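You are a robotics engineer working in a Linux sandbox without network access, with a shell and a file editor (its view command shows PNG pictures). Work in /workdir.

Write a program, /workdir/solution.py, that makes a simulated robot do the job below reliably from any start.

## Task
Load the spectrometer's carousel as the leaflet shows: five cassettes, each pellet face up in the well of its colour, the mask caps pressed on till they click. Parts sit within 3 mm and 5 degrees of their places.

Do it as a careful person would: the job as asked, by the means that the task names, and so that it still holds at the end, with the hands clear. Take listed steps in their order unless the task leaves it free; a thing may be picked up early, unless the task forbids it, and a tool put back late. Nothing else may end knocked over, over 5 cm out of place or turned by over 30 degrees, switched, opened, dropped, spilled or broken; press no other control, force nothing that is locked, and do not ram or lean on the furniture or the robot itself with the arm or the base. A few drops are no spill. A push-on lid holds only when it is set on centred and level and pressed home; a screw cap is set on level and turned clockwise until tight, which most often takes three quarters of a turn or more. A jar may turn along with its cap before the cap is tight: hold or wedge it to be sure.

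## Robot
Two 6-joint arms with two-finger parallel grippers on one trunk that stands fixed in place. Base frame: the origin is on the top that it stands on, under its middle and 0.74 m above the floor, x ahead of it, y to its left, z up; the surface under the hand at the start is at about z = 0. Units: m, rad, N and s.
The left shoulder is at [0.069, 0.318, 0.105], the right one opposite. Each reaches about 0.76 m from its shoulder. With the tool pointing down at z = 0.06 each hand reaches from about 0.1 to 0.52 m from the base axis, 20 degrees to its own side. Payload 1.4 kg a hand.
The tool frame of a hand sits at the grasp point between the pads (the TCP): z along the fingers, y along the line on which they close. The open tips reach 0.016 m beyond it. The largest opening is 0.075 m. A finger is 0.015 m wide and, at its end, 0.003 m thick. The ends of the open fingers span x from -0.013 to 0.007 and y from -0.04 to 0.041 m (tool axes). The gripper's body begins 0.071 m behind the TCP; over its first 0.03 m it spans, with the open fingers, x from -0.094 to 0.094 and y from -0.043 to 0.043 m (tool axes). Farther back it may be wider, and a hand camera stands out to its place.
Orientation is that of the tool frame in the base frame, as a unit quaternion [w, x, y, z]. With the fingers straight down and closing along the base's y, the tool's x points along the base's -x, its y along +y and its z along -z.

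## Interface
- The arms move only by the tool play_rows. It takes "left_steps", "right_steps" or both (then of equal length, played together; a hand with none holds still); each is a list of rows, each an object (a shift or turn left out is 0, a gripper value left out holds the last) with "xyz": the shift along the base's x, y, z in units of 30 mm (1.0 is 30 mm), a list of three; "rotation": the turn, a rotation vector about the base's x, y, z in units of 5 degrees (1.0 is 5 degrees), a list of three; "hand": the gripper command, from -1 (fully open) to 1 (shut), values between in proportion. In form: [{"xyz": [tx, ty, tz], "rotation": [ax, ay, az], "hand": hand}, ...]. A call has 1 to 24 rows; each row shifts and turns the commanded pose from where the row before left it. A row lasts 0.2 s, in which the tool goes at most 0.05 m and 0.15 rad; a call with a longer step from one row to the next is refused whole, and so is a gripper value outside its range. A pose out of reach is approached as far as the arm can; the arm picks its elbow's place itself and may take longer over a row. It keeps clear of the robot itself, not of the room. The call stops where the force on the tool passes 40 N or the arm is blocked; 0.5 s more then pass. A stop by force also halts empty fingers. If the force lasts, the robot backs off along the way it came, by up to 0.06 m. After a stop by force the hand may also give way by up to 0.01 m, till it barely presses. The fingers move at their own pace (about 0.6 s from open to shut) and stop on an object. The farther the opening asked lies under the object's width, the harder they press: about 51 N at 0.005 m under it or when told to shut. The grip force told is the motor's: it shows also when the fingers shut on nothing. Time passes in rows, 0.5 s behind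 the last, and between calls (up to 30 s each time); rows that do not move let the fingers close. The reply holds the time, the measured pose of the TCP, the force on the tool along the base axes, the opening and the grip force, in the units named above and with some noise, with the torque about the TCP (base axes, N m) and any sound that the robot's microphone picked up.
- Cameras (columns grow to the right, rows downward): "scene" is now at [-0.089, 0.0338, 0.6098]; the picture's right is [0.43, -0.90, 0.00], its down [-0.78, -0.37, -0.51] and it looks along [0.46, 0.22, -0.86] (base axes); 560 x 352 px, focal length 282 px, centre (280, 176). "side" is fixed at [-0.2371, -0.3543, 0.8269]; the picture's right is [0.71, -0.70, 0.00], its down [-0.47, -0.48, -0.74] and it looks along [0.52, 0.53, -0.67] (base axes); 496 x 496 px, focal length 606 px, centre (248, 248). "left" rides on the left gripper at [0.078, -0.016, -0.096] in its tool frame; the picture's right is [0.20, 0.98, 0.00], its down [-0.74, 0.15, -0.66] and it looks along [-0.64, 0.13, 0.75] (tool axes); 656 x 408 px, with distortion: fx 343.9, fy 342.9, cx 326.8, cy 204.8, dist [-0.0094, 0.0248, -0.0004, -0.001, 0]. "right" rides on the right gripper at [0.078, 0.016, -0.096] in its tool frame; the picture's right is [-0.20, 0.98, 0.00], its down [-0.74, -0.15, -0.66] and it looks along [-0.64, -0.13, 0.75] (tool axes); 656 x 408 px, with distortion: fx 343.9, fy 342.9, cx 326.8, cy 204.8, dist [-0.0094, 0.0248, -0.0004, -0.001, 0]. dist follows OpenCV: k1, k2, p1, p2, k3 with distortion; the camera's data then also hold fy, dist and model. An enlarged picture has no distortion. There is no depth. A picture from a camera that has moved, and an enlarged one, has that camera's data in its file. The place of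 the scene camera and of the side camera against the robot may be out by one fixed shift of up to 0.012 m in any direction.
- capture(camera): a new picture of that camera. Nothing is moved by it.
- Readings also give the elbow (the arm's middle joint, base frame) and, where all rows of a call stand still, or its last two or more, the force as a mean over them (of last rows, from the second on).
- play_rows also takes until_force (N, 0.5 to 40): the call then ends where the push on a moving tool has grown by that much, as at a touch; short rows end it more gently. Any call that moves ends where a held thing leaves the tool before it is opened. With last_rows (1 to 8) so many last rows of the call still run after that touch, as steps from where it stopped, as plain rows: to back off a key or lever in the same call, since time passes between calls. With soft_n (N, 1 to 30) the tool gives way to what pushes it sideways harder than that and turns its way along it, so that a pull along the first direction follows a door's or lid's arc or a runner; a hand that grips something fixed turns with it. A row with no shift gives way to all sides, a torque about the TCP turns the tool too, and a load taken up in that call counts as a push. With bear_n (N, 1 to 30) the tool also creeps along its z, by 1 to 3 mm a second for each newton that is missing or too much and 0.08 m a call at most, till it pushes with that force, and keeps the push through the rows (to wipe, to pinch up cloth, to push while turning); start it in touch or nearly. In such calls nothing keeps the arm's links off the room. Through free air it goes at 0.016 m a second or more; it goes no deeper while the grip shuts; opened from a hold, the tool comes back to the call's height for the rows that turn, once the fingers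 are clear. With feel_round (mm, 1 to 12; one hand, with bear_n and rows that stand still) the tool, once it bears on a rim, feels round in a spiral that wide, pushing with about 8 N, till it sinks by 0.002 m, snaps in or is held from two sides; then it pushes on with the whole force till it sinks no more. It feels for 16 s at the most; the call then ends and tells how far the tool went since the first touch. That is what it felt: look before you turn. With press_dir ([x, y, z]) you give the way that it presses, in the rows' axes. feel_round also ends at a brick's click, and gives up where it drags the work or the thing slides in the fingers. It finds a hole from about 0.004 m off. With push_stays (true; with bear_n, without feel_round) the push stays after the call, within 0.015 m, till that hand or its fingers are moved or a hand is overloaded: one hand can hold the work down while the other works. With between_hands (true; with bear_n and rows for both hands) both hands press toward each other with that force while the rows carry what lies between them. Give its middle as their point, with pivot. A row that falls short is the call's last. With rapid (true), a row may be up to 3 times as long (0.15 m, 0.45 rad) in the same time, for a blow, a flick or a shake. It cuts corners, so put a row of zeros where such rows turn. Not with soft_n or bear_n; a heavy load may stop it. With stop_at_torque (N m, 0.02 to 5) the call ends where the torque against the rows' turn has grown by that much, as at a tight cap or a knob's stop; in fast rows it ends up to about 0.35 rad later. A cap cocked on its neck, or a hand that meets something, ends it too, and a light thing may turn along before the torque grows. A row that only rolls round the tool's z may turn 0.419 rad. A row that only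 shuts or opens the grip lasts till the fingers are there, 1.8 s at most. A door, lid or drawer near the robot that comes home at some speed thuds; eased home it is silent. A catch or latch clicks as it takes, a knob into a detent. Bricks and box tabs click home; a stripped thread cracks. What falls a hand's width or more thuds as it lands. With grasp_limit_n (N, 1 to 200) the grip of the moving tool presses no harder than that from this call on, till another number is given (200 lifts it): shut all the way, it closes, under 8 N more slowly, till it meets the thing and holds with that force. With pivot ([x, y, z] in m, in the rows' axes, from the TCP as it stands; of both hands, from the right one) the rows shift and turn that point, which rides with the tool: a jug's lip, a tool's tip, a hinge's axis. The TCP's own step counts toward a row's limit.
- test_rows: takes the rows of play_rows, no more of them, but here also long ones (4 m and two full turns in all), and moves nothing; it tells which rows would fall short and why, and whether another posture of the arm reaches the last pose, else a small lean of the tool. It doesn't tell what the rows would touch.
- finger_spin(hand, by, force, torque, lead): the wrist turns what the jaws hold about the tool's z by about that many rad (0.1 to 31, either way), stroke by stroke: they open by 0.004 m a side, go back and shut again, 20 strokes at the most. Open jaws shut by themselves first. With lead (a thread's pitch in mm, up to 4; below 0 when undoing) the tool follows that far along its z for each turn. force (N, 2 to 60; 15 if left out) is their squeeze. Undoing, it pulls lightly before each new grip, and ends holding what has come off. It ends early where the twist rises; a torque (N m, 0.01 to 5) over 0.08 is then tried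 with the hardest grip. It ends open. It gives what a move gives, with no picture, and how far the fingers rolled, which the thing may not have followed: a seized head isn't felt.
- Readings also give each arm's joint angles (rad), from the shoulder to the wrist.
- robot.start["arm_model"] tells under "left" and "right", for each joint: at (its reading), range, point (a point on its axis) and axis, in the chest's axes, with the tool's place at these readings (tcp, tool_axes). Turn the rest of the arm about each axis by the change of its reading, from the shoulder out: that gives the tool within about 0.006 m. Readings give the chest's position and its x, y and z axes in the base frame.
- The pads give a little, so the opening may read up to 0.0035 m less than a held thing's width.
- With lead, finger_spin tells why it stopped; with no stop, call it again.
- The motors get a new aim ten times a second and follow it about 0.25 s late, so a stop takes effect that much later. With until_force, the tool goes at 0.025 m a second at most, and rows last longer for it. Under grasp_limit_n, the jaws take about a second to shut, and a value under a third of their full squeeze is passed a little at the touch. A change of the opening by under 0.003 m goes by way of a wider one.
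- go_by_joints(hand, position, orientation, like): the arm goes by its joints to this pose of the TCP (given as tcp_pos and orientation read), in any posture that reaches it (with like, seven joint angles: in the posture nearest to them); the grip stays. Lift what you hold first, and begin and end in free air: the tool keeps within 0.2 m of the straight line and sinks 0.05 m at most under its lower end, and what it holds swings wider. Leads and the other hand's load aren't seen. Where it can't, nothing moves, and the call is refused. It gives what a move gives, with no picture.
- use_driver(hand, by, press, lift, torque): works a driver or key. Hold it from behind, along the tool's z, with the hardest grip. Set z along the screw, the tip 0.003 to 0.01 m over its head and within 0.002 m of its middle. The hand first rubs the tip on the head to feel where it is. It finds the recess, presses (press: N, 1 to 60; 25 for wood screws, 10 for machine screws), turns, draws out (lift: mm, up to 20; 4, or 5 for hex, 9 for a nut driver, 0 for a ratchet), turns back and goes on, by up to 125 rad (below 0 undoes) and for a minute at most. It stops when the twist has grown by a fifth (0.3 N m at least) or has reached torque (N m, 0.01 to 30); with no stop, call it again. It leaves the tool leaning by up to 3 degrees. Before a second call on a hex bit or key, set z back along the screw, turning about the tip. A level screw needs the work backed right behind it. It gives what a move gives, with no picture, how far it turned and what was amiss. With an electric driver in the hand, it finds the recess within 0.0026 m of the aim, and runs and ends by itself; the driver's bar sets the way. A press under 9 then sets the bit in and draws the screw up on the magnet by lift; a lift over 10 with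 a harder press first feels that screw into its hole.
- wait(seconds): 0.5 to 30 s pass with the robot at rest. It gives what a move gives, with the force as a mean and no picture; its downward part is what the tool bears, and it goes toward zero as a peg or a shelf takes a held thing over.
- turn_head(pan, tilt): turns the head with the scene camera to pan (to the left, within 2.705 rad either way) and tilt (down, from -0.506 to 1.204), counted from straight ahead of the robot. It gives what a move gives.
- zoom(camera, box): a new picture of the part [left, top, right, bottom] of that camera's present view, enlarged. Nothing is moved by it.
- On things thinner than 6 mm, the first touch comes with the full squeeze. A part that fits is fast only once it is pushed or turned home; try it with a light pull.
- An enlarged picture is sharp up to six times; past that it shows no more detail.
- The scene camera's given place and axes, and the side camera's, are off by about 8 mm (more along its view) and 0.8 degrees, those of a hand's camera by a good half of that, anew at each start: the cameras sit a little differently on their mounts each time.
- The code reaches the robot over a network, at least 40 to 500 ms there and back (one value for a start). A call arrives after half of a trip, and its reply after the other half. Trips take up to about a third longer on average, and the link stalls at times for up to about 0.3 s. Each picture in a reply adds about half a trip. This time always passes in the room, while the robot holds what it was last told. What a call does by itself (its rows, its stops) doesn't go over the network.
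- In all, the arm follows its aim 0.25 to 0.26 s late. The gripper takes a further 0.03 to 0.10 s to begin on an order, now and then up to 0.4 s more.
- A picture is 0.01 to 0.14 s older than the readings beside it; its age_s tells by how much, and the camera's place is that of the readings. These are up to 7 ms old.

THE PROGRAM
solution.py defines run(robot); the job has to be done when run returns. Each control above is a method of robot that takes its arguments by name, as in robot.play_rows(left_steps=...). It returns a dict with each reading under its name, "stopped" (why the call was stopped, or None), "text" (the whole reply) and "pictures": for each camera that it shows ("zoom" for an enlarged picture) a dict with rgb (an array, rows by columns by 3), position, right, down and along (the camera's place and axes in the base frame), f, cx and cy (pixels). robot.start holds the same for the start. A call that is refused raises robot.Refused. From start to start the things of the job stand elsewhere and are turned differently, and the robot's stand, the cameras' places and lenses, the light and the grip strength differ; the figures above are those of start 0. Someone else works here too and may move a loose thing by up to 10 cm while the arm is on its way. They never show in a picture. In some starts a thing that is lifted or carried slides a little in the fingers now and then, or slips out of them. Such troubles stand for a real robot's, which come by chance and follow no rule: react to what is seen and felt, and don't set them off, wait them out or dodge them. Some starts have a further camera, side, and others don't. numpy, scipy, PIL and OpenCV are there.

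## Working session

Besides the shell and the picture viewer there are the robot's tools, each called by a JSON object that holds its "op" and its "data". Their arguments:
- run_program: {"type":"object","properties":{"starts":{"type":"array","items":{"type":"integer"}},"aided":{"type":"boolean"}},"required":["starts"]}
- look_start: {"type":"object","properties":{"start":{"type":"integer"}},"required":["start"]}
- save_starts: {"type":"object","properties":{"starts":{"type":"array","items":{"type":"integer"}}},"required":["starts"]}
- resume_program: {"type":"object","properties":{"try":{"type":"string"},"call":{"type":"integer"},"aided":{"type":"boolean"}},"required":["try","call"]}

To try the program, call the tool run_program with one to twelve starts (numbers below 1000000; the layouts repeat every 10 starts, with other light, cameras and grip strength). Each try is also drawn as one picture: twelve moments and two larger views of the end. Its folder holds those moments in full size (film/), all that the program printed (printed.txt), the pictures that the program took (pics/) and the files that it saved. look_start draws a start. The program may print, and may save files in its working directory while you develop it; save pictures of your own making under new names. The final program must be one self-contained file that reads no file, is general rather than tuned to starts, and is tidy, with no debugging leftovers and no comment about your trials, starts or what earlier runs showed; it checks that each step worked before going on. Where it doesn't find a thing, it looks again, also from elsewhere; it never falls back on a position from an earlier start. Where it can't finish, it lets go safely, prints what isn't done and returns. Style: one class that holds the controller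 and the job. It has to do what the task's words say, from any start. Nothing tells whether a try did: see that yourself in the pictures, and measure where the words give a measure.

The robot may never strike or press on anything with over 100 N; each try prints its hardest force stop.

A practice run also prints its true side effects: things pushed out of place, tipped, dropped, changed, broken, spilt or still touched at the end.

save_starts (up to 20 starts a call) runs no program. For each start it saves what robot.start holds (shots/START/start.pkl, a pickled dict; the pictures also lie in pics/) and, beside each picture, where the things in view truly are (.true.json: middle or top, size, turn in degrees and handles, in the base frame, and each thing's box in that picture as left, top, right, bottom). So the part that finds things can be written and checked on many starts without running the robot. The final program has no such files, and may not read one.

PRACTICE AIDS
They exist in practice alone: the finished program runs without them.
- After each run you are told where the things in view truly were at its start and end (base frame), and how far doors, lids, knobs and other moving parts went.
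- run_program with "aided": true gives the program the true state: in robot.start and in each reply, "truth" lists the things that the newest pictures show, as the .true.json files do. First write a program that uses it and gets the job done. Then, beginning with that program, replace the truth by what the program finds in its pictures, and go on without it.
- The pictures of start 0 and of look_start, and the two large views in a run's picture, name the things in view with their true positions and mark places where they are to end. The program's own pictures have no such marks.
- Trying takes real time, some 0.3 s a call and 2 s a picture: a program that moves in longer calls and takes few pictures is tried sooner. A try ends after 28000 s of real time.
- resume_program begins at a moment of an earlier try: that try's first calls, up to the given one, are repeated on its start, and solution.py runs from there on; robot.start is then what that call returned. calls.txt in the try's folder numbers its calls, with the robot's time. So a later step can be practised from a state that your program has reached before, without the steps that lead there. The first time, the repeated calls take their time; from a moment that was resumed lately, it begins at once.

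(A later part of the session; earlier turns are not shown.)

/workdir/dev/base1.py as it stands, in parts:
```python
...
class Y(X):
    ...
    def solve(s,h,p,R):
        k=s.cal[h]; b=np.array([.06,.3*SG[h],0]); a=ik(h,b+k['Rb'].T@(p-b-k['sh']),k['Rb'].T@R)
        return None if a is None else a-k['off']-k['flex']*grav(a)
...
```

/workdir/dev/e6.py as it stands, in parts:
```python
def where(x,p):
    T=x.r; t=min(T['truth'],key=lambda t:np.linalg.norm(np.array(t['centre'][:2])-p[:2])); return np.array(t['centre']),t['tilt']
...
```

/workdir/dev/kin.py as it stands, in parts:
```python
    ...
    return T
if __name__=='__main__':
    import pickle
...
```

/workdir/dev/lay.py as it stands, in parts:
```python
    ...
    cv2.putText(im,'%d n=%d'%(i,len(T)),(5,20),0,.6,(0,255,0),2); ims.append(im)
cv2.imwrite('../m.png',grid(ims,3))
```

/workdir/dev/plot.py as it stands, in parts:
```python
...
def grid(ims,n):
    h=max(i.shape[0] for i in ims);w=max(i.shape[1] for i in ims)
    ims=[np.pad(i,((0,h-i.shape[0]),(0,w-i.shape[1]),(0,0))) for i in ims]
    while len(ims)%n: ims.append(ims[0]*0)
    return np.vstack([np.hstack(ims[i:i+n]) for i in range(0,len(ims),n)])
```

View /workdir/m.png

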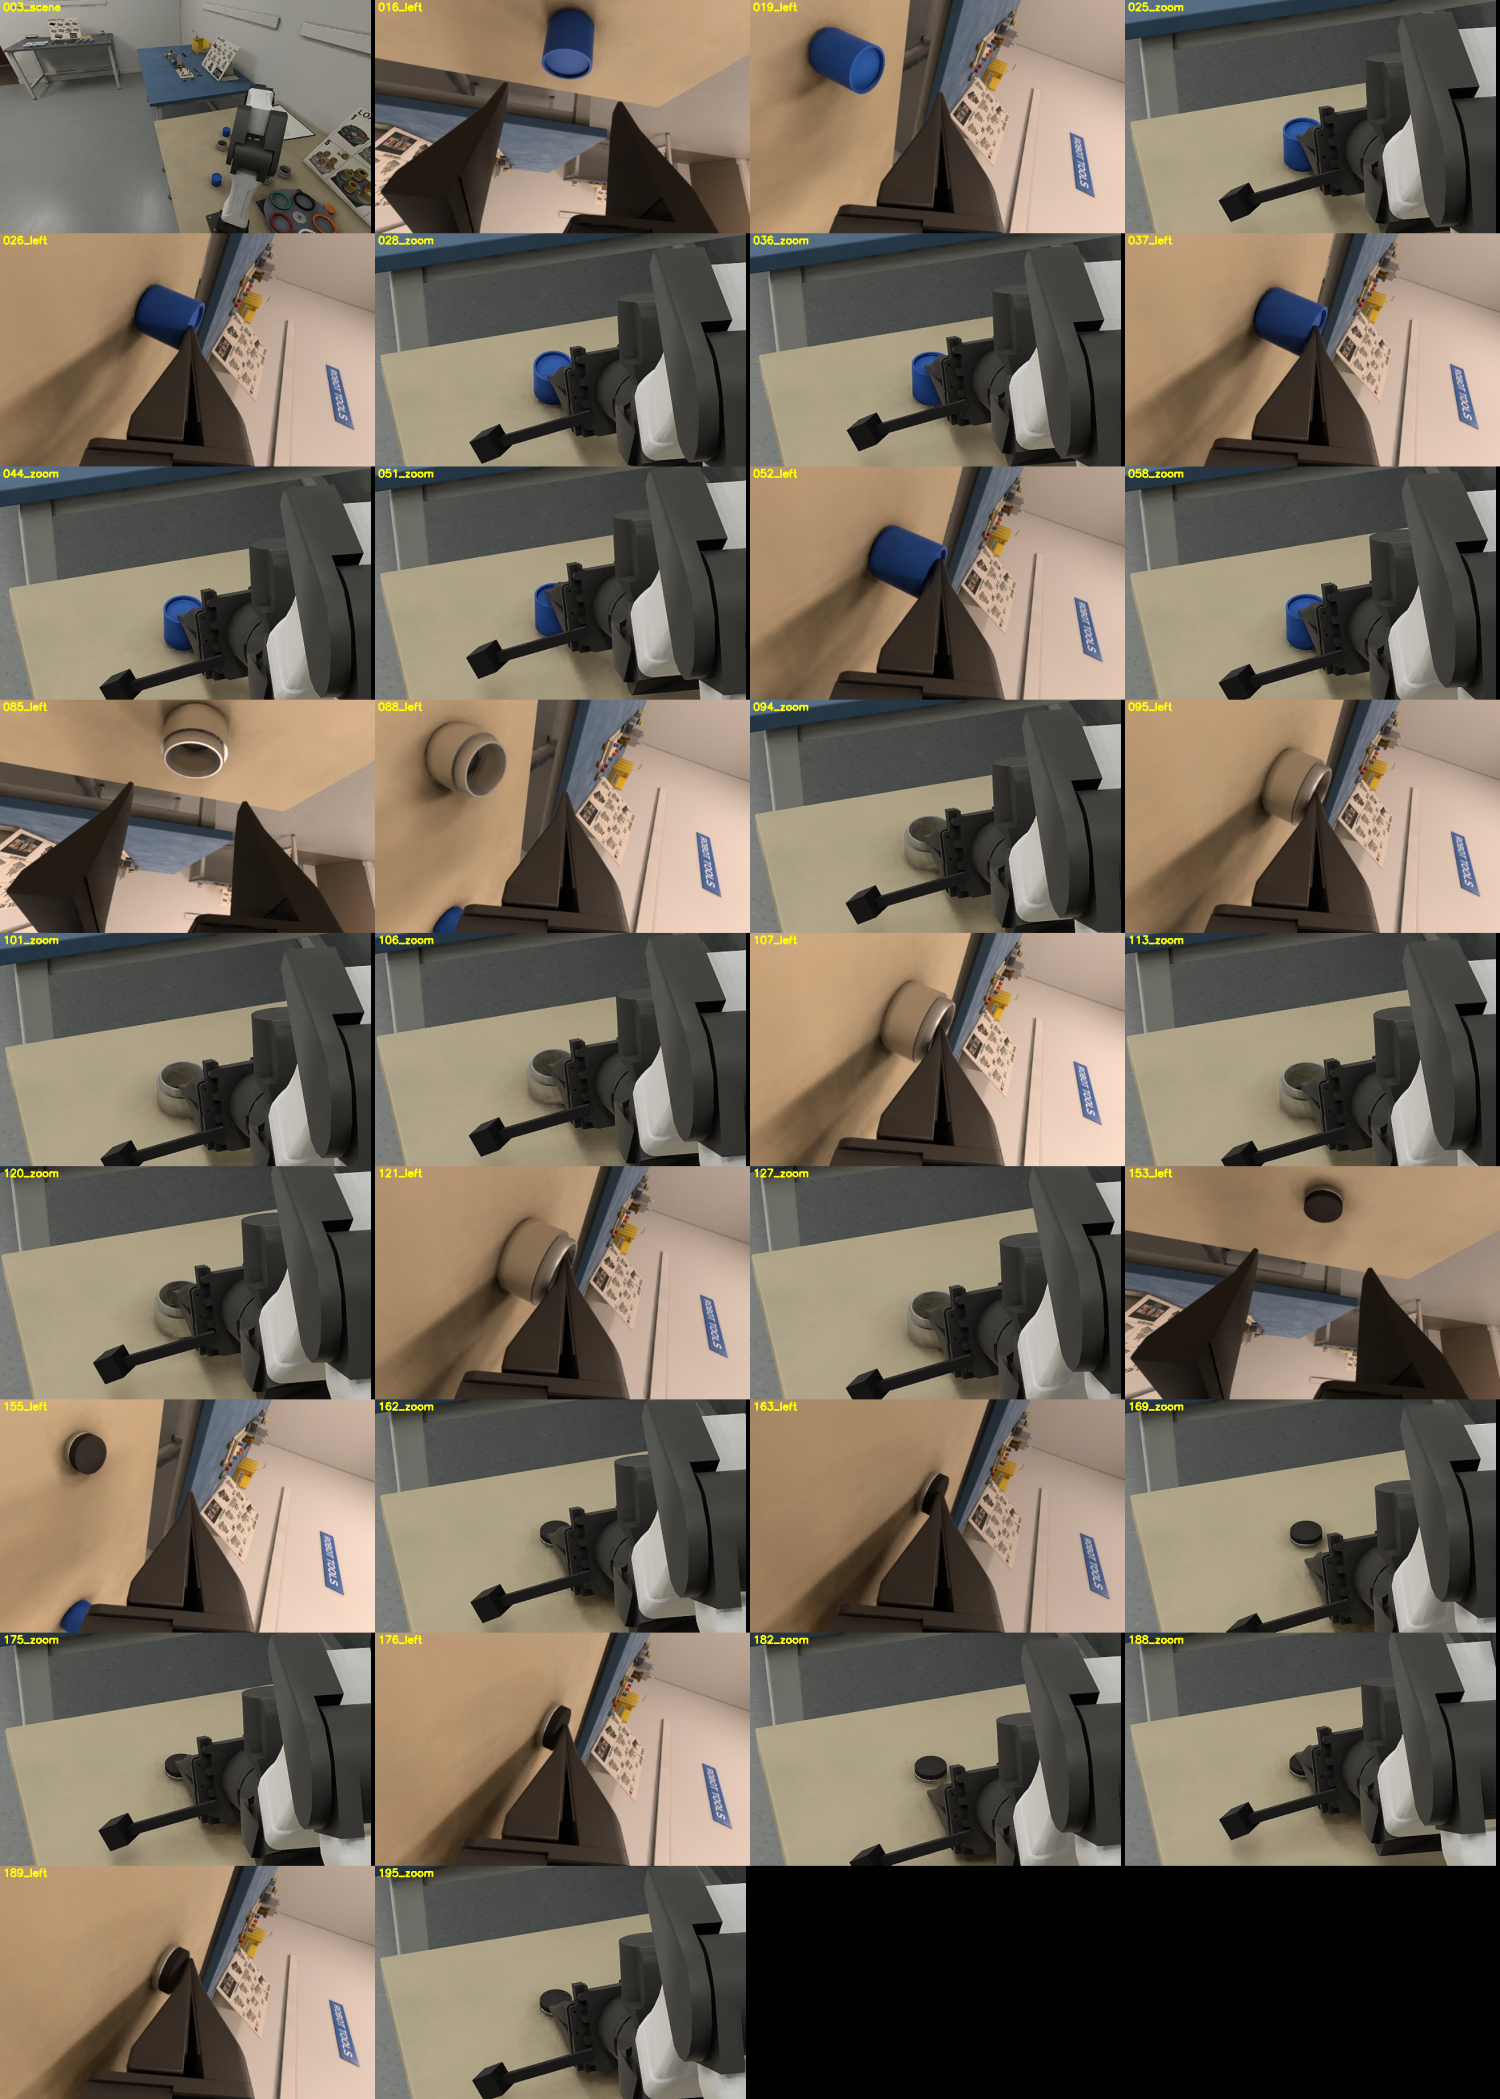

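```bash
cd /workdir; head -48 runs/010_start0/printed.txt | cut -c1-170
```

```text
sync p [244.8 546.  133.4] tilt 18.2 lag [ -3.2  -6.6  24.8 -51.6 -15.7 -80.9] F [0.1, 4.2, 3.9] op 0.0752 0.0 t 1.4
===== sup
  settle [1.1 1.2 5.4] [-2.2  0.1  3.3] [-0.1 -0.   2.6]
  settle [1.5 2.2 4.5] [-1.1  0.4 -0. ]
down p [ 82.7 860.5  45.6] tilt 64.9 lag [  0.   25.   12.4 -10.9 -15.5   6.2] F [-0.3, -0.7, 4.3] op 0.0 39.7 t 30.2
   tip z 35.784232217757996
  drag 8 tip [ -0.3 -17.3  37.2] part [-1. -3.  3.] 14 [0.4, 6.9, -2.7]
 after [0.1 0.9 0. ] 0
  settle [-0.1  1.5  7.1] [-2.7  1.3  5.1] [-1.2  1.3  3.6]
down p [ 84.2 868.4  44.4] tilt 65.3 lag [  7.4  34.5   9.8 -10.6  13.5   6.2] F [1.3, 1.0, 5.0] op 0.0 39.0 t 40.1
   tip z 34.57034743660361
  drag 8 tip [-1.5 -5.1 36.1] part [ 0. -3.  0.] 0 [2.4, 7.8, -3.2]
  drag 16 tip [ -0.2 -13.1  37.3] part [-2. -8.  0.] 2 [0.4, 8.6, -2.0]
  drag 24 tip [ -1.1 -21.   36.4] part [ -3. -14.   0.] 3 [-0.1, 8.1, -2.1]
  drag 32 tip [ -1.3 -28.4  36. ] part [ -3. -19.   1.] 6 [0.6, 7.7, -3.5]
 after [0.1 0.9 0. ] 0
  settle [-0.8  2.7  8.1] [-1.4  0.7  2. ] [-0.2  1.   1.2]
down p [ 79.4 857.6  44.3] tilt 65.2 lag [  6.4  33.1  11.2 -13.1  16.9  -2. ] F [0.9, -0.4, 4.9] op 0.0 38.8 t 53.7
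   tip z 34.48371422655069
  drag 8 tip [ 3.1  5.1 36.2] part [ 0. -2.  0.] 0 [1.3, 8.0, -2.4]
  drag 16 tip [-0.4 -2.5 36.1] part [-1. -6.  0.] 0 [-0.2, 7.1, -4.0]
  drag 24 tip [ -0.3 -10.2  36.8] part [ -2. -11.   0.] 0 [-0.9, 6.6, -2.8]
  drag 32 tip [ -0.7 -19.6  35.8] part [ -3. -17.   0.] 0 [-0.2, 7.0, -3.3]
 after [0.1 0.8 0. ] 0
===== body
  settle [2.3 1.3 3. ] [-1.2 -0.7  0.8] [0.6 0.8 1.5]
  settle [0.5 4.4 4.1] [ 0.4  0.8 -1.2]
down p [ 85.3 857.7  38.5] tilt 65.2 lag [ -1.   30.  -23.7  -5.8  17.  -13.3] F [-1.0, -7.3, 4.4] op 0.0001 32.6 t 109.9
   tip z 28.631366388921908
  drag 8 tip [  0.5 -14.9  29.8] part [-1. -6.  0.] 0 [0.7, 7.5, -3.5]
  drag 16 tip [ -1.6 -22.4  29.7] part [ -1. -10.   0.] 0 [0.1, 7.9, -3.1]
  drag 24 tip [ -1.6 -30.4  31.5] part [ -2. -16.   0.] 0 [0.0, 8.1, -4.1]
  drag 32 tip [ -1.5 -37.8  31.7] part [ -3. -20.   0.] 0 [-0.5, 8.1, -3.1]
 after [0.1 0.9 0. ] 0
  settle [-1.7  3.1  6.6] [-0.7  0.8 -0.6]
down p [ 83.2 848.3  36.5] tilt 65.8 lag [ 5.2 28.9 -1.  -2.4 10.8  8.9] F [0.3, -3.5, 4.8] op 0.0001 32.5 t 122.1
   tip z 26.676293481532046
  drag 8 tip [ 1.3 -5.6 28.1] part [ 0. -3.  0.] 0 [1.0, 8.3, -2.2]
  drag 16 tip [ -0.3 -13.2  28.4] part [-1. -8.  0.] 0 [-0.8, 6.2, -2.5]
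  drag 24 tip [ -1.2 -20.3  29.2] part [ -2. -13.   0.] 0 [0.3, 7.3, -4.0]
  drag 32 tip [ -2.9 -29.1  28.9] part [ -3. -19.   0.] 1 [0.3, 7.4, -2.5]
 after [0.1 0.8 0. ] 0
  settle [-1.3  4.5  9.7] [-0.3  1.8  1.1] [ 0.5  0.3 -1.1]
down p [ 81.  837.7  35.8] tilt 65.4 lag [  6.7  32.7 -18.3  -6.9  11.9  -2. ] F [0.3, -6.7, 4.2] op 0.0001 31.8 t 136.2
   tip z 25.952751888739364
  drag 8 tip [-1.7  4.9 27.6] part [-1. -3.  0.] 0 [2.0, 7.0, -2.7]
  drag 16 tip [ 0.5 -2.6 27.3] part [-1. -7.  0.] 0 [-0.4, 7.5, -2.5]
  drag 24 tip [ -1.9 -12.9  28.8] part [ -1. -12.   0.] 0 [0.2, 6.6, -3.8]
```

```bash
mkdir -p /workdir/dev/src; cd /workdir/dev
cat > src/a_head.py <<'E'
"""Loads the spectrometer's carousel in the leaflet's order: bodies, supports, pellets, mask caps.

Every thing is found by fitting its outline to the edges in a picture. One Kalman filter holds the
places of the things together with the errors of the arms and cameras, so each picture also
calibrates the robot. Lengths are in metres, angles in radians; the table top is z = 0.
"""
from types import SimpleNamespace as Record

import cv2
import numpy as np
from scipy.optimize import linear_sum_assignment
from scipy.spatial.transform import Rotation

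UP = np.array([0.0, 0.0, 1.0])

# The arms. Joints: swing, shoulder, elbow, wrist pitch, wrist yaw, roll.
SIDE = {"left": 1, "right": -1}
FOOT = {arm: np.array([0.06, 0.3 * side, 0.0]) for arm, side in SIDE.items()}
LINKS = ((2, (0.02, 0, 0.105)), (1, (0, 0, 0.264)), (1, (-0.06, 0, 0.245)),
         (1, (0, 0, 0.074)), (0, (0, 0, 0)), (2, (0.044, 0, 0.1663)))
LOWER = np.array([-2.53, -1.49, 0.24, -1.49, -1.49, -2.01])
UPPER = np.array([2.53, 2.01, 3.0, 1.49, 1.49, 2.01])
STIFFNESS = np.array([80.0, 80.0, 80.0, 10.0, 10.0, 10.0])
SHOULDER = np.eye(6)[1]
WIDEST = 0.075
PAD = np.array([-0.003, 0.0, 0.016])
FINGERTIP = np.array([0.005, 0.039, 0.016])

# What the filter holds for each camera, with the spread expected before any picture.
SHIFT, TILT, MOUNT_SHIFT, MOUNT_TURN = slice(0, 3), slice(3, 6), slice(6, 9), slice(9, 12)
OFFSET, FLEX, DRIFT = slice(12, 18), slice(18, 24), slice(24, 30)
ARM_SPREAD = np.r_[0.015, 0.015, 0.006, 0.012, 0.012, 0.0, [0.004] * 3, [0.01] * 3,
                   0.02, 0.012, 0.012, 0.05, 0.05, 0.05, 0.0, 0.001, 0.001, 0.015, 0.015, 0.0,
                   0.002, 0.001, 0.001, 0.002, 0.002, 0.002]
SCENE_SPREAD = np.r_[0.002, 0.002, 0.008, 0.003, 0.003, 0.0, 0.006, 0.006, 0.01, [0.012] * 3]
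BLOCK = {"left": slice(0, 30), "right": slice(30, 60), "scene": slice(60, 72)}

# The map of bare table.
CELL = 0.005
GROUND = np.dstack(np.meshgrid(np.arange(-0.75, 1.05, CELL), np.arange(-1.25, 1.25, CELL), [0.0],
                               indexing="ij"))


def shape(radius, height, circles, wall=(), **more):
    """A round thing. Circles are (radius, height, side): 0 on top, 1 outside, -1 inside."""
    spans = {0: np.arange(0, 360, 10), 1: np.arange(-80, 81, 10), -1: np.arange(120, 241, 10)}
    rows = [(r, z, np.radians(angle), side, 0) for r, z, side in circles for angle in spans[side]]
    rows += [(radius, z, 0, 0, hand) for z in (np.linspace(*wall) if wall else ()) for hand in (-1, 1)]
    r, z, angle, side, flank = np.array(rows).T
    return Record(radius=radius, height=height, r=r, z=z, angle=angle, side=side, flank=flank, **more)


# face: radius at which the colour shows; hold: height of the fingertips on the part;
# entry and seat: heights of its foot where it meets its guide and where it rests in the carousel.
KINDS = {
    "well": shape(0.033, 0.008, [(0.033, 0.008, 0), (0.0285, 0.008, 0), (0.0265, 0.006, -1),
                                 (0.033, 0.0, 1)], face=0.031, seat=0.022),
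    "body": shape(0.026, 0.032, [(0.02255, 0.032, 0), (0.02085, 0.032, 0), (0.026, 0.0241, 1),
                                 (0.026, 0.002, 1)], (0.004, 0.022, 5),
                  face=0.0217, hold=0.011, entry=0.030, seat=0.022),
    "support": shape(0.01945, 0.039, [(0.01945, 0.039, 0), (0.01745, 0.039, 0), (0.01945, 0.0025, 1)],
                     (0.005, 0.036, 9), face=0.008, hold=0.0295, entry=0.054, seat=0.026),
    "pellet": shape(0.0157, 0.0107, [(0.0157, 0.0107, 0), (0.0158, 0.0054, 1)], (0.006, 0.01, 2),
                    face=0.008, hold=0.0035, entry=0.065, seat=0.062),
    "cap": shape(0.0273, 0.0306, [(0.0273, 0.0306, 0), (0.0146, 0.0306, 0), (0.0273, 0.0008, 1)],
                 (0.003, 0.028, 7), face=0.021, hold=0.012, entry=0.054, seat=0.046),
}
ORDER = ("body", "support", "pellet", "cap")
PITCH_RADIUS, DISC_RADIUS = 0.07, 0.108


def norm(vectors):
    return np.linalg.norm(vectors, axis=-1)


def unit(vectors):
    return vectors / (norm(vectors)[..., None] + 1e-12)


def spin(vector):
    return Rotation.from_rotvec(vector).as_matrix()


def turn(axis, angle):
    """Rotation matrices about the x, y or z axis (0, 1, 2)."""
    matrix = np.zeros(np.shape(angle) + (3, 3))
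    i, j = (axis + 1) % 3, (axis + 2) % 3
    matrix[..., axis, axis] = 1
    matrix[..., i, i] = matrix[..., j, j] = np.cos(angle)
    matrix[..., j, i], matrix[..., i, j] = np.sin(angle), -np.sin(angle)
    return matrix


def attitude(heading, lean, roll=0.0):
    """Tool axes with the fingers leaning from straight down toward a heading."""
    return turn(2, heading) @ turn(1, np.pi - lean) @ turn(2, roll)


def forward(joints):
    """The ends of the links, the TCP last, and the tool's axes, seen from the arm's foot."""
    axes, place, places = np.eye(3), np.zeros(3), []
    for j, (axis, link) in enumerate(LINKS):
        axes = axes @ turn(axis, joints[..., j])
        place = place + axes @ link
        places.append(place)
    return np.stack(places, -2), axes


def inverse(place, axes):
    """The elbow-up joints for a tool pose seen from the arm's foot; NaN where there are none."""
    wrist = place - axes @ LINKS[5][1]
    swing = np.arctan2(wrist[..., 1], wrist[..., 0])
    local = turn(2, -swing) @ axes
    pitch = (np.arctan2(local[..., 0, 2], local[..., 2, 2]) + 1) % (2 * np.pi) - 1
    out = norm(wrist[..., :2]) - 0.02 - 0.074 * np.sin(pitch)
    high = wrist[..., 2] - 0.105 - 0.074 * np.cos(pitch)
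    upper, fore = 0.264, np.hypot(0.06, 0.245)
    cosine = (out ** 2 + high ** 2 - upper ** 2 - fore ** 2) / (2 * upper * fore)
    bend = np.arccos(np.where(abs(cosine) <= 1, cosine, np.nan))
    shoulder = np.arctan2(out, high) - np.arctan2(fore * np.sin(bend), upper + fore * cosine)
    elbow = bend + np.arctan2(0.06, 0.245)
    return np.stack([swing, shoulder, elbow, pitch - shoulder - elbow,
                     -np.arcsin(np.clip(local[..., 1, 2], -1, 1)),
                     np.arctan2(local[..., 1, 0], local[..., 1, 1])], -1)


def weight(joints):
    """Roughly the torque of the arm's own weight on each joint (N m)."""
    pitch, yaw = joints[..., 1:4].sum(-1), joints[..., 4]
    wrist = np.sin(pitch) * (0.4 + 0.65 * np.cos(yaw))
    elbow = wrist + 4.0 * np.sin(joints[..., 1] + joints[..., 2] - 0.24)
    shoulder = elbow + 7.5 * np.sin(joints[..., 1])
    return np.stack([0 * yaw, shoulder, elbow, wrist, 0.65 * np.cos(pitch) * np.sin(yaw), 0 * yaw], -1)


def finger_points(opening):
    """Points on the inner and outer faces of both fingers, in the tool's frame."""
    points = []
    for back in (0.0, 0.008, 0.018, 0.03, 0.044, 0.06, 0.076):
        width = 0.015 + 0.95 * back + 0.6 * max(0.0, back - 0.044)
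        for x in np.linspace(0.005, 0.005 - width, 2 + int(width / 0.02)):
            points += [(x, opening / 2 + y, 0.016 - back) for y in (0.0, 0.003 + 0.33 * back)]
    return np.array(points), np.array(points) * (1, -1, 1)


class CarouselLoader:
E
cat > src/c_vision.py <<'E'

    # ---------------------------------------------------------------- pictures

    def view_of(self, camera, picture):
        """A picture without distortion, with what is needed to work out where it was taken."""
        focal = np.array([picture["f"], picture.get("fy") or picture["f"]])
        centre = np.array([picture["cx"], picture["cy"]]) - 0.5
        rgb = np.ascontiguousarray(picture["rgb"][..., :3], np.uint8)
        if np.any(picture.get("dist")):
            lens = np.array([[focal[0], 0, centre[0]], [0, focal[1], centre[1]], [0, 0, 1]])
            maps = cv2.initUndistortRectifyMap(lens, np.array(picture["dist"], float), None, lens,
                                               rgb.shape[1::-1], cv2.CV_32FC1)
            rgb = cv2.remap(rgb, *maps, cv2.INTER_CUBIC, borderMode=cv2.BORDER_REPLICATE)
        view = Record(camera=camera, rgb=rgb, focal=focal, centre=centre, levels={},
                      size=np.array(rgb.shape[1::-1]), covered=np.zeros(rgb.shape[:2], np.uint8),
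                      given=(np.array(picture["position"]), self.axes_of(picture)))
        if camera in SIDE:
            view.joints = self.joints(camera)
        self.place_view(view)
        if camera in SIDE:
            self.cover_fingers(view)
        return view

    @staticmethod
    def axes_of(picture):
        return Rotation.from_matrix(np.array([picture[k] for k in ("right", "down", "along")]).T).as_matrix()

    def cover_fingers(self, view):
        """Marks the pixels that the hand itself takes up."""
        place, axes = self.pose(view.camera, view.joints)
        palm = np.array([(x, y, z) for x in (-0.09, 0.008) for y in (-0.05, 0.05) for z in (-0.056, -0.075)])
        for points in (*finger_points(self.reading[view.camera + "_opening"]), palm):
            pixels = self.project(view, place + points @ axes.T)[0]
            cv2.fillConvexPoly(view.covered, cv2.convexHull(np.int32(pixels)), 1)
        view.covered = cv2.dilate(view.covered, np.ones((11, 11), np.uint8))

    @staticmethod
    def project(view, points):
        """Pixels and depths of points."""
        local = (points - view.eye) @ view.axes
        depth = local[..., 2]
        return view.centre + view.focal * local[..., :2] / np.maximum(depth, 0.01)[..., None], depth

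    @staticmethod
    def open_at(view, pixels, margin=2):
        """Whether pixels lie in the picture and off the hand."""
        inside = ((pixels > margin) & (pixels < view.size - 1 - margin)).all(-1)
        at = np.int32(np.clip(pixels, 0, view.size - 1))
        return inside & (view.covered[at[..., 1], at[..., 0]] == 0)

    @staticmethod
    def level(view, step):
        """The picture shrunk by a factor, with its edges as complex numbers of the doubled angle."""
        if step not in view.levels:
            lab = cv2.cvtColor(view.rgb.astype(np.float32) / 255, cv2.COLOR_RGB2Lab)
            lab = np.ascontiguousarray(cv2.GaussianBlur(lab, (0, 0), 0.7 * step)[::step, ::step])
            across, down = (cv2.Scharr(lab, -1, *order) / 32 for order in ((1, 0), (0, 1)))
            doubled = ((across + 1j * down) ** 2).sum(2)
            power = abs(doubled)
            faint = max(0.5, 2.5 * np.sqrt(np.median(power)))
            thin = cv2.Canny(np.int16(across * 100), np.int16(down * 100), 50 * faint, 50 * faint,
                             L2gradient=True) > 0
            field = thin * doubled / (power + faint ** 2)
            real, imag = (3 * cv2.GaussianBlur(np.float32(part), (0, 0), 1.1) for part in (field.real, field.imag))
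            field = (real + 1j * imag) / np.maximum(1, np.hypot(real, imag))
            view.levels[step] = Record(lab=lab, field=field, faint=faint)
        return view.levels[step]

    def outline(self, view, kind, foot, axis):
        """Points on a thing's edges, their pixels, their normals there, and which face the camera."""
        form = KINDS[kind]
        foot, axis = foot[..., None, :], axis[..., None, :]
        toward = view.eye - foot
        toward = toward - (toward * axis).sum(-1, keepdims=True) * axis
        reach, ahead = norm(toward), unit(toward)
        aside = np.cross(axis, ahead)
        angle = form.angle + form.flank * np.arccos(np.minimum(1, form.radius / (reach + 1e-9)))
        cos, sin = np.cos(angle)[..., None], np.sin(angle)[..., None]
        points = foot + form.r[:, None] * (cos * ahead + sin * aside) + form.z[:, None] * axis
        tangents = np.where(form.flank[:, None] != 0, axis, cos * aside - sin * ahead)
        pixels, depth = self.project(view, points)
        along = self.project(view, points + 1e-4 * tangents)[0] - pixels
        normals = np.exp(1j * np.arctan2(along[..., 0], -along[..., 1]))
        facing = np.where(form.flank != 0, reach > 1.3 * form.radius,
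                          form.side * (reach * cos[..., 0] - form.r) >= 0)
        return points, pixels, normals, facing & (depth > 0.03) & self.open_at(view, pixels)

    @staticmethod
    def shadowed(view, points, screens):
        """Which points are hidden from the camera by upright cylinders (x, y, radius, foot, top)."""
        if not len(screens):
            return np.zeros(len(points), bool)
        x, y, radius, foot, top = np.asarray(screens).T[:, :, None]
        ray = view.eye - points
        rise = np.maximum(ray[:, 2], 1e-6)
        first = np.maximum(0, (foot - points[:, 2]) / rise)
        last = np.minimum(1, (top - points[:, 2]) / rise)
        dx, dy = points[:, 0] - x, points[:, 1] - y
        nearest = np.clip(-(dx * ray[:, 0] + dy * ray[:, 1]) / (norm(ray[:, :2]) ** 2 + 1e-12), first, last)
        return ((first < last) & (np.hypot(dx + nearest * ray[:, 0], dy + nearest * ray[:, 1]) < radius)).any(0)

    def agreement(self, view, kind, feet, axes, step, use=True):
        """How well the picture's edges follow the outline at each of many poses, from -1 to 1."""
        field = self.level(view, step).field
        _, pixels, normals, shown = self.outline(view, kind, feet, axes)
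        shown = shown & use
        at = np.int32(np.clip(pixels / step + 0.5, 0, np.array(field.shape[::-1]) - 1))
        match = (field[at[..., 1], at[..., 0]] * normals.conj() ** 2).real
        return (match * shown).sum(-1) / np.maximum(shown.sum(-1), 0.6 * np.mean(use) * shown.shape[-1])

    def step_for(self, view, kind, foot):
        """The shrinking factor at which a thing's radius takes some 10 to 20 pixels."""
        size = view.focal[0] * KINDS[kind].radius / np.maximum(self.project(view, foot)[1], 0.03)
        return 2 ** np.int32(np.clip(np.log2(size / 10), 0, 3))

    def fit(self, view, kind, foot, axis=UP, screens=(), lean=0.03):
        """Moves a thing's outline onto the picture's edges, from coarse to fine.

        Returns its pose, the share of the visible outline that lies on an edge, the share that is
        visible and the covariance of the middle of its top.
        """
        form = KINDS[kind]
        top = foot + form.height * axis
        ray, far = unit(top - view.eye), norm(top - view.eye)
        prior = np.diag([0, 0, 0] + [lean ** -2] * 3) + np.pad(np.eye(3) / (0.03 * far) ** 2, (0, 3))
        offsets, change = np.arange(-3.5, 3.6, 0.5), np.zeros(6)
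        steps = [step for step in (8, 4, 2, 1) if step <= self.step_for(view, kind, foot)]
        for step in sorted(2 * steps + [1], reverse=True):
            level = self.level(view, step)
            now_top, now_axis = top + change[:3], spin(change[3:]) @ axis
            points, pixels, normals, shown = self.outline(view, kind, now_top - form.height * now_axis, now_axis)
            shown &= ~self.shadowed(view, points, screens)
            if shown.sum() < 12:
                return None
            points, pixels, normals = points[shown], pixels[shown], normals[shown]
            line = (pixels[:, 0] + 1j * pixels[:, 1])[:, None] / step + normals[:, None] * offsets
            profile, left, right = (
                cv2.remap(level.lab, np.float32(at.real), np.float32(at.imag), cv2.INTER_LINEAR,
                          borderMode=cv2.BORDER_REPLICATE)
                for at in (line, line + 1j * normals[:, None], line - 1j * normals[:, None]))
            slope = norm(profile[:, 2:] - profile[:, :-2])
            skew = norm(left - right)[:, 1:-1] / 2
            peak = (slope[:, 1:-1] >= slope[:, 2:]) & (slope[:, 1:-1] > slope[:, :-2])
            peak &= (slope > np.maximum(0.7 * level.faint, 2 * skew))[:, 1:-1]
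            best = (peak * slope[:, 1:-1] ** 0.5 * np.exp(-offsets[2:-2] ** 2 / 3)).argmax(1)
            before, at, after = (slope[np.arange(len(best)), best + k] for k in range(3))
            miss = offsets[2:-2][best] + 0.25 * (before - after) / np.minimum(before - 2 * at + after, -1e-6)
            miss = np.where(peak.any(1), miss, 9.0)
            normal = np.stack([normals.real, normals.imag], 1)
            depth = (points - view.eye) @ view.axes[:, 2]
            pull = np.c_[normal * view.focal, -(normal * (pixels - view.centre)).sum(1)] @ view.axes.T
            pull = pull / depth[:, None] / step
            rows, move = np.c_[pull, np.cross(points - now_top, pull)], np.zeros(6)
            for scale in (1.5, 0.8, 0.5):
                trust = peak.any(1) * at / (at + level.faint) / (1 + ((miss - rows @ move) / scale) ** 2)
                information = rows.T @ (trust[:, None] * rows) + prior
                move = np.linalg.solve(information, rows.T @ (trust * miss) - prior @ change)
            change += move
        top, axis = top + change[:3], spin(change[3:]) @ axis
        slack = 0.5 + 0.00025 * view.focal[0] / far
        spread = (np.linalg.inv(information)[:3, :3] + np.eye(3) * 0.00015 ** 2
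                  + np.outer(ray, ray) * (0.004 * far) ** 2)
        return Record(kind=kind, top=top, axis=axis, foot=top - form.height * axis, spread=spread,
                      quality=np.mean(abs(miss - rows @ move) < slack), shown=shown.mean())

    def search(self, view, kind, height, near=None, within=np.inf, screens=(), least=0.3, most=12):
        """Fits for the likeliest places of an upright thing whose foot is at a height."""
        form, found = KINDS[kind], []
        use, steps = True, (1, 2, 4, 8)
        if near is not None:
            steps = (self.step_for(view, kind, near),)
            use = ~self.shadowed(view, self.outline(view, kind, near, UP)[0], screens)
        for step in steps:
            pixels = np.dstack(np.meshgrid(*(np.arange(0, size, 1.5 * step) for size in view.size)))
            rays = np.dstack([(pixels - view.centre) / view.focal, np.ones(pixels.shape[:2])]) @ view.axes.T
            depth = (view.eye[2] - height - form.height) / np.maximum(-rays[..., 2], 1e-6)
            feet = view.eye + rays * depth[..., None] - form.height * UP
            tried = (depth > 0.04) & (depth < view.focal[0] * form.radius / 6)
            if near is None:
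                busy = cv2.blur(abs(self.level(view, step).field), (31, 31))
                tried &= cv2.resize(busy, pixels.shape[1::-1]) > 0.06
                tried &= (self.step_for(view, kind, feet) == step) & self.in_reach(feet)
            else:
                tried &= norm(feet - near) < within + 2 * step * depth / view.focal[0]
            score = np.zeros(depth.shape, np.float32)
            if tried.any():
                batches = np.array_split(feet[tried], 1 + tried.sum() // 1000)
                score[tried] = np.concatenate([self.agreement(view, kind, batch, UP, step, use) for batch in batches])
            peaks = (score > least) & (score == cv2.dilate(score, np.ones((5, 5), np.uint8)))
            found += zip(score[peaks], feet[peaks])
        found.sort(key=lambda entry: -entry[0])
        fits = (self.fit(view, kind, foot, UP, screens) for _, foot in found[:most])
        return [fit for fit in fits if fit]

    @staticmethod
    def in_reach(points):
        return np.minimum(*(norm(points[..., :2] - foot[:2]) for foot in FOOT.values())) < 0.88

    def colour_on(self, view, centre, radius, axis=UP):
        """The colours along a circle."""
        first = unit(np.cross(axis, (0.6, 0.8, 0.01)))
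        angles = np.radians(np.arange(0, 360, 10))[:, None]
        points = centre + radius * (np.cos(angles) * first + np.sin(angles) * np.cross(axis, first))
        pixels = self.project(view, points)[0]
        at = np.int32(pixels[self.open_at(view, pixels)] + 0.5)
        return view.rgb[at[:, 1], at[:, 0]].astype(float)
E
cat > src/b_model.py <<'E'
    """The controller and the job."""

    def __init__(self, robot):
        self.robot, self.reading = robot, robot.start
        self.state = np.zeros(72)
        self.spread = np.diag(np.r_[ARM_SPREAD, ARM_SPREAD, SCENE_SPREAD] ** 2)
        self.things = []
        self.mount = {}
        for arm in SIDE:
            places, axes = forward(self.joints(arm))
            picture = robot.start["pictures"][arm]
            self.mount[arm] = (axes.T @ (picture["position"] - FOOT[arm] - places[-1]), axes.T @ self.axes_of(picture))

    # ---------------------------------------------------------------- the robot's true pose

    def joints(self, arm):
        read, sign = self.reading[arm + "_joint angles"], -SIDE[arm]
        return np.array([sign * read[0], read[1], read[3], read[4], sign * (read[5] - np.pi / 2), sign * read[6]])

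    def chain(self, arm, joints, errors=None):
        """Where the ends of the links and the tool's axes truly are at these readings."""
        errors = self.state[BLOCK[arm]] if errors is None else errors
        places, axes = forward(joints + errors[OFFSET] + errors[DRIFT] + errors[FLEX] * weight(joints))
        tilt = spin(errors[TILT])
        return FOOT[arm] + errors[SHIFT] + places @ tilt.T, tilt @ axes

    def pose(self, arm, joints=None, errors=None):
        places, axes = self.chain(arm, self.joints(arm) if joints is None else joints, errors)
        return places[..., -1, :], axes

    def camera_pose(self, view, errors):
        if view.camera in SIDE:
            place, axes = self.pose(view.camera, view.joints, errors)
            eye, axes = place + axes @ self.mount[view.camera][0], axes @ self.mount[view.camera][1]
        else:
            eye, axes = view.given[0] + errors[SHIFT], spin(errors[TILT]) @ view.given[1]
        return eye + axes @ errors[MOUNT_SHIFT], axes @ spin(errors[MOUNT_TURN])

    def place_view(self, view):
        view.eye, view.axes = self.camera_pose(view, self.state[BLOCK[view.camera]])
E
cat > tv.py <<'E'
import pickle,glob,json,time,sys
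src=''.join(open('/workdir/dev/src/'+f).read() for f in ['a_head.py','b_model.py','c_vision.py']); exec(src)
from plot import grid
np.set_printoptions(precision=1,suppress=True,linewidth=200)
def draw(L,view,fits,k=1):
    im=cv2.resize(view.rgb[:,:,::-1].copy(),None,fx=k,fy=k)
    im[cv2.resize(cv2.morphologyEx(view.covered,cv2.MORPH_GRADIENT,np.ones((2,2))),None,fx=k,fy=k)>0]=(0,255,0)
    for f in fits:
        _,px,_,sh=L.outline(view,f.kind,f.foot,f.axis); col={'well':(255,255,0),'body':(255,255,255),'support':(0,255,0),'pellet':(255,0,255),'cap':(0,0,255)}[f.kind]
        for p in px[sh]: cv2.circle(im,tuple(np.int32((p+.5)*k)),1,col,-1)
        cv2.putText(im,'%s%d'%(f.kind[0],f.quality*100),tuple(np.int32(L.project(view,f.top)[0]*k)),0,.45,col,1)
    return im
if __name__=='__main__':
    L=CarouselLoader(Record(start=pickle.load(open('../shots/0/start.pkl','rb'))))
    log=pickle.load(open('../runs/004_start0/log.pkl','rb')); ims=[]
    for e in log[::2][:6]:
        L.reading=e['r']; v=L.view_of('left',e['pic']); t=time.time()
        F=[f for k in KINDS for f in L.search(v,k,.022 if k=='well' else 0)]; print(time.time()-t,len(F))
        ims.append(draw(L,v,[f for f in F if f.quality>.45]))
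    cv2.imwrite('../m.png',grid(ims,2))
E
python3 tv.py
```

```text
8.607836484909058 60
6.948880672454834 60
7.661933898925781 60
5.491161823272705 60
4.498997211456299 59
4.31004524230957 47
```

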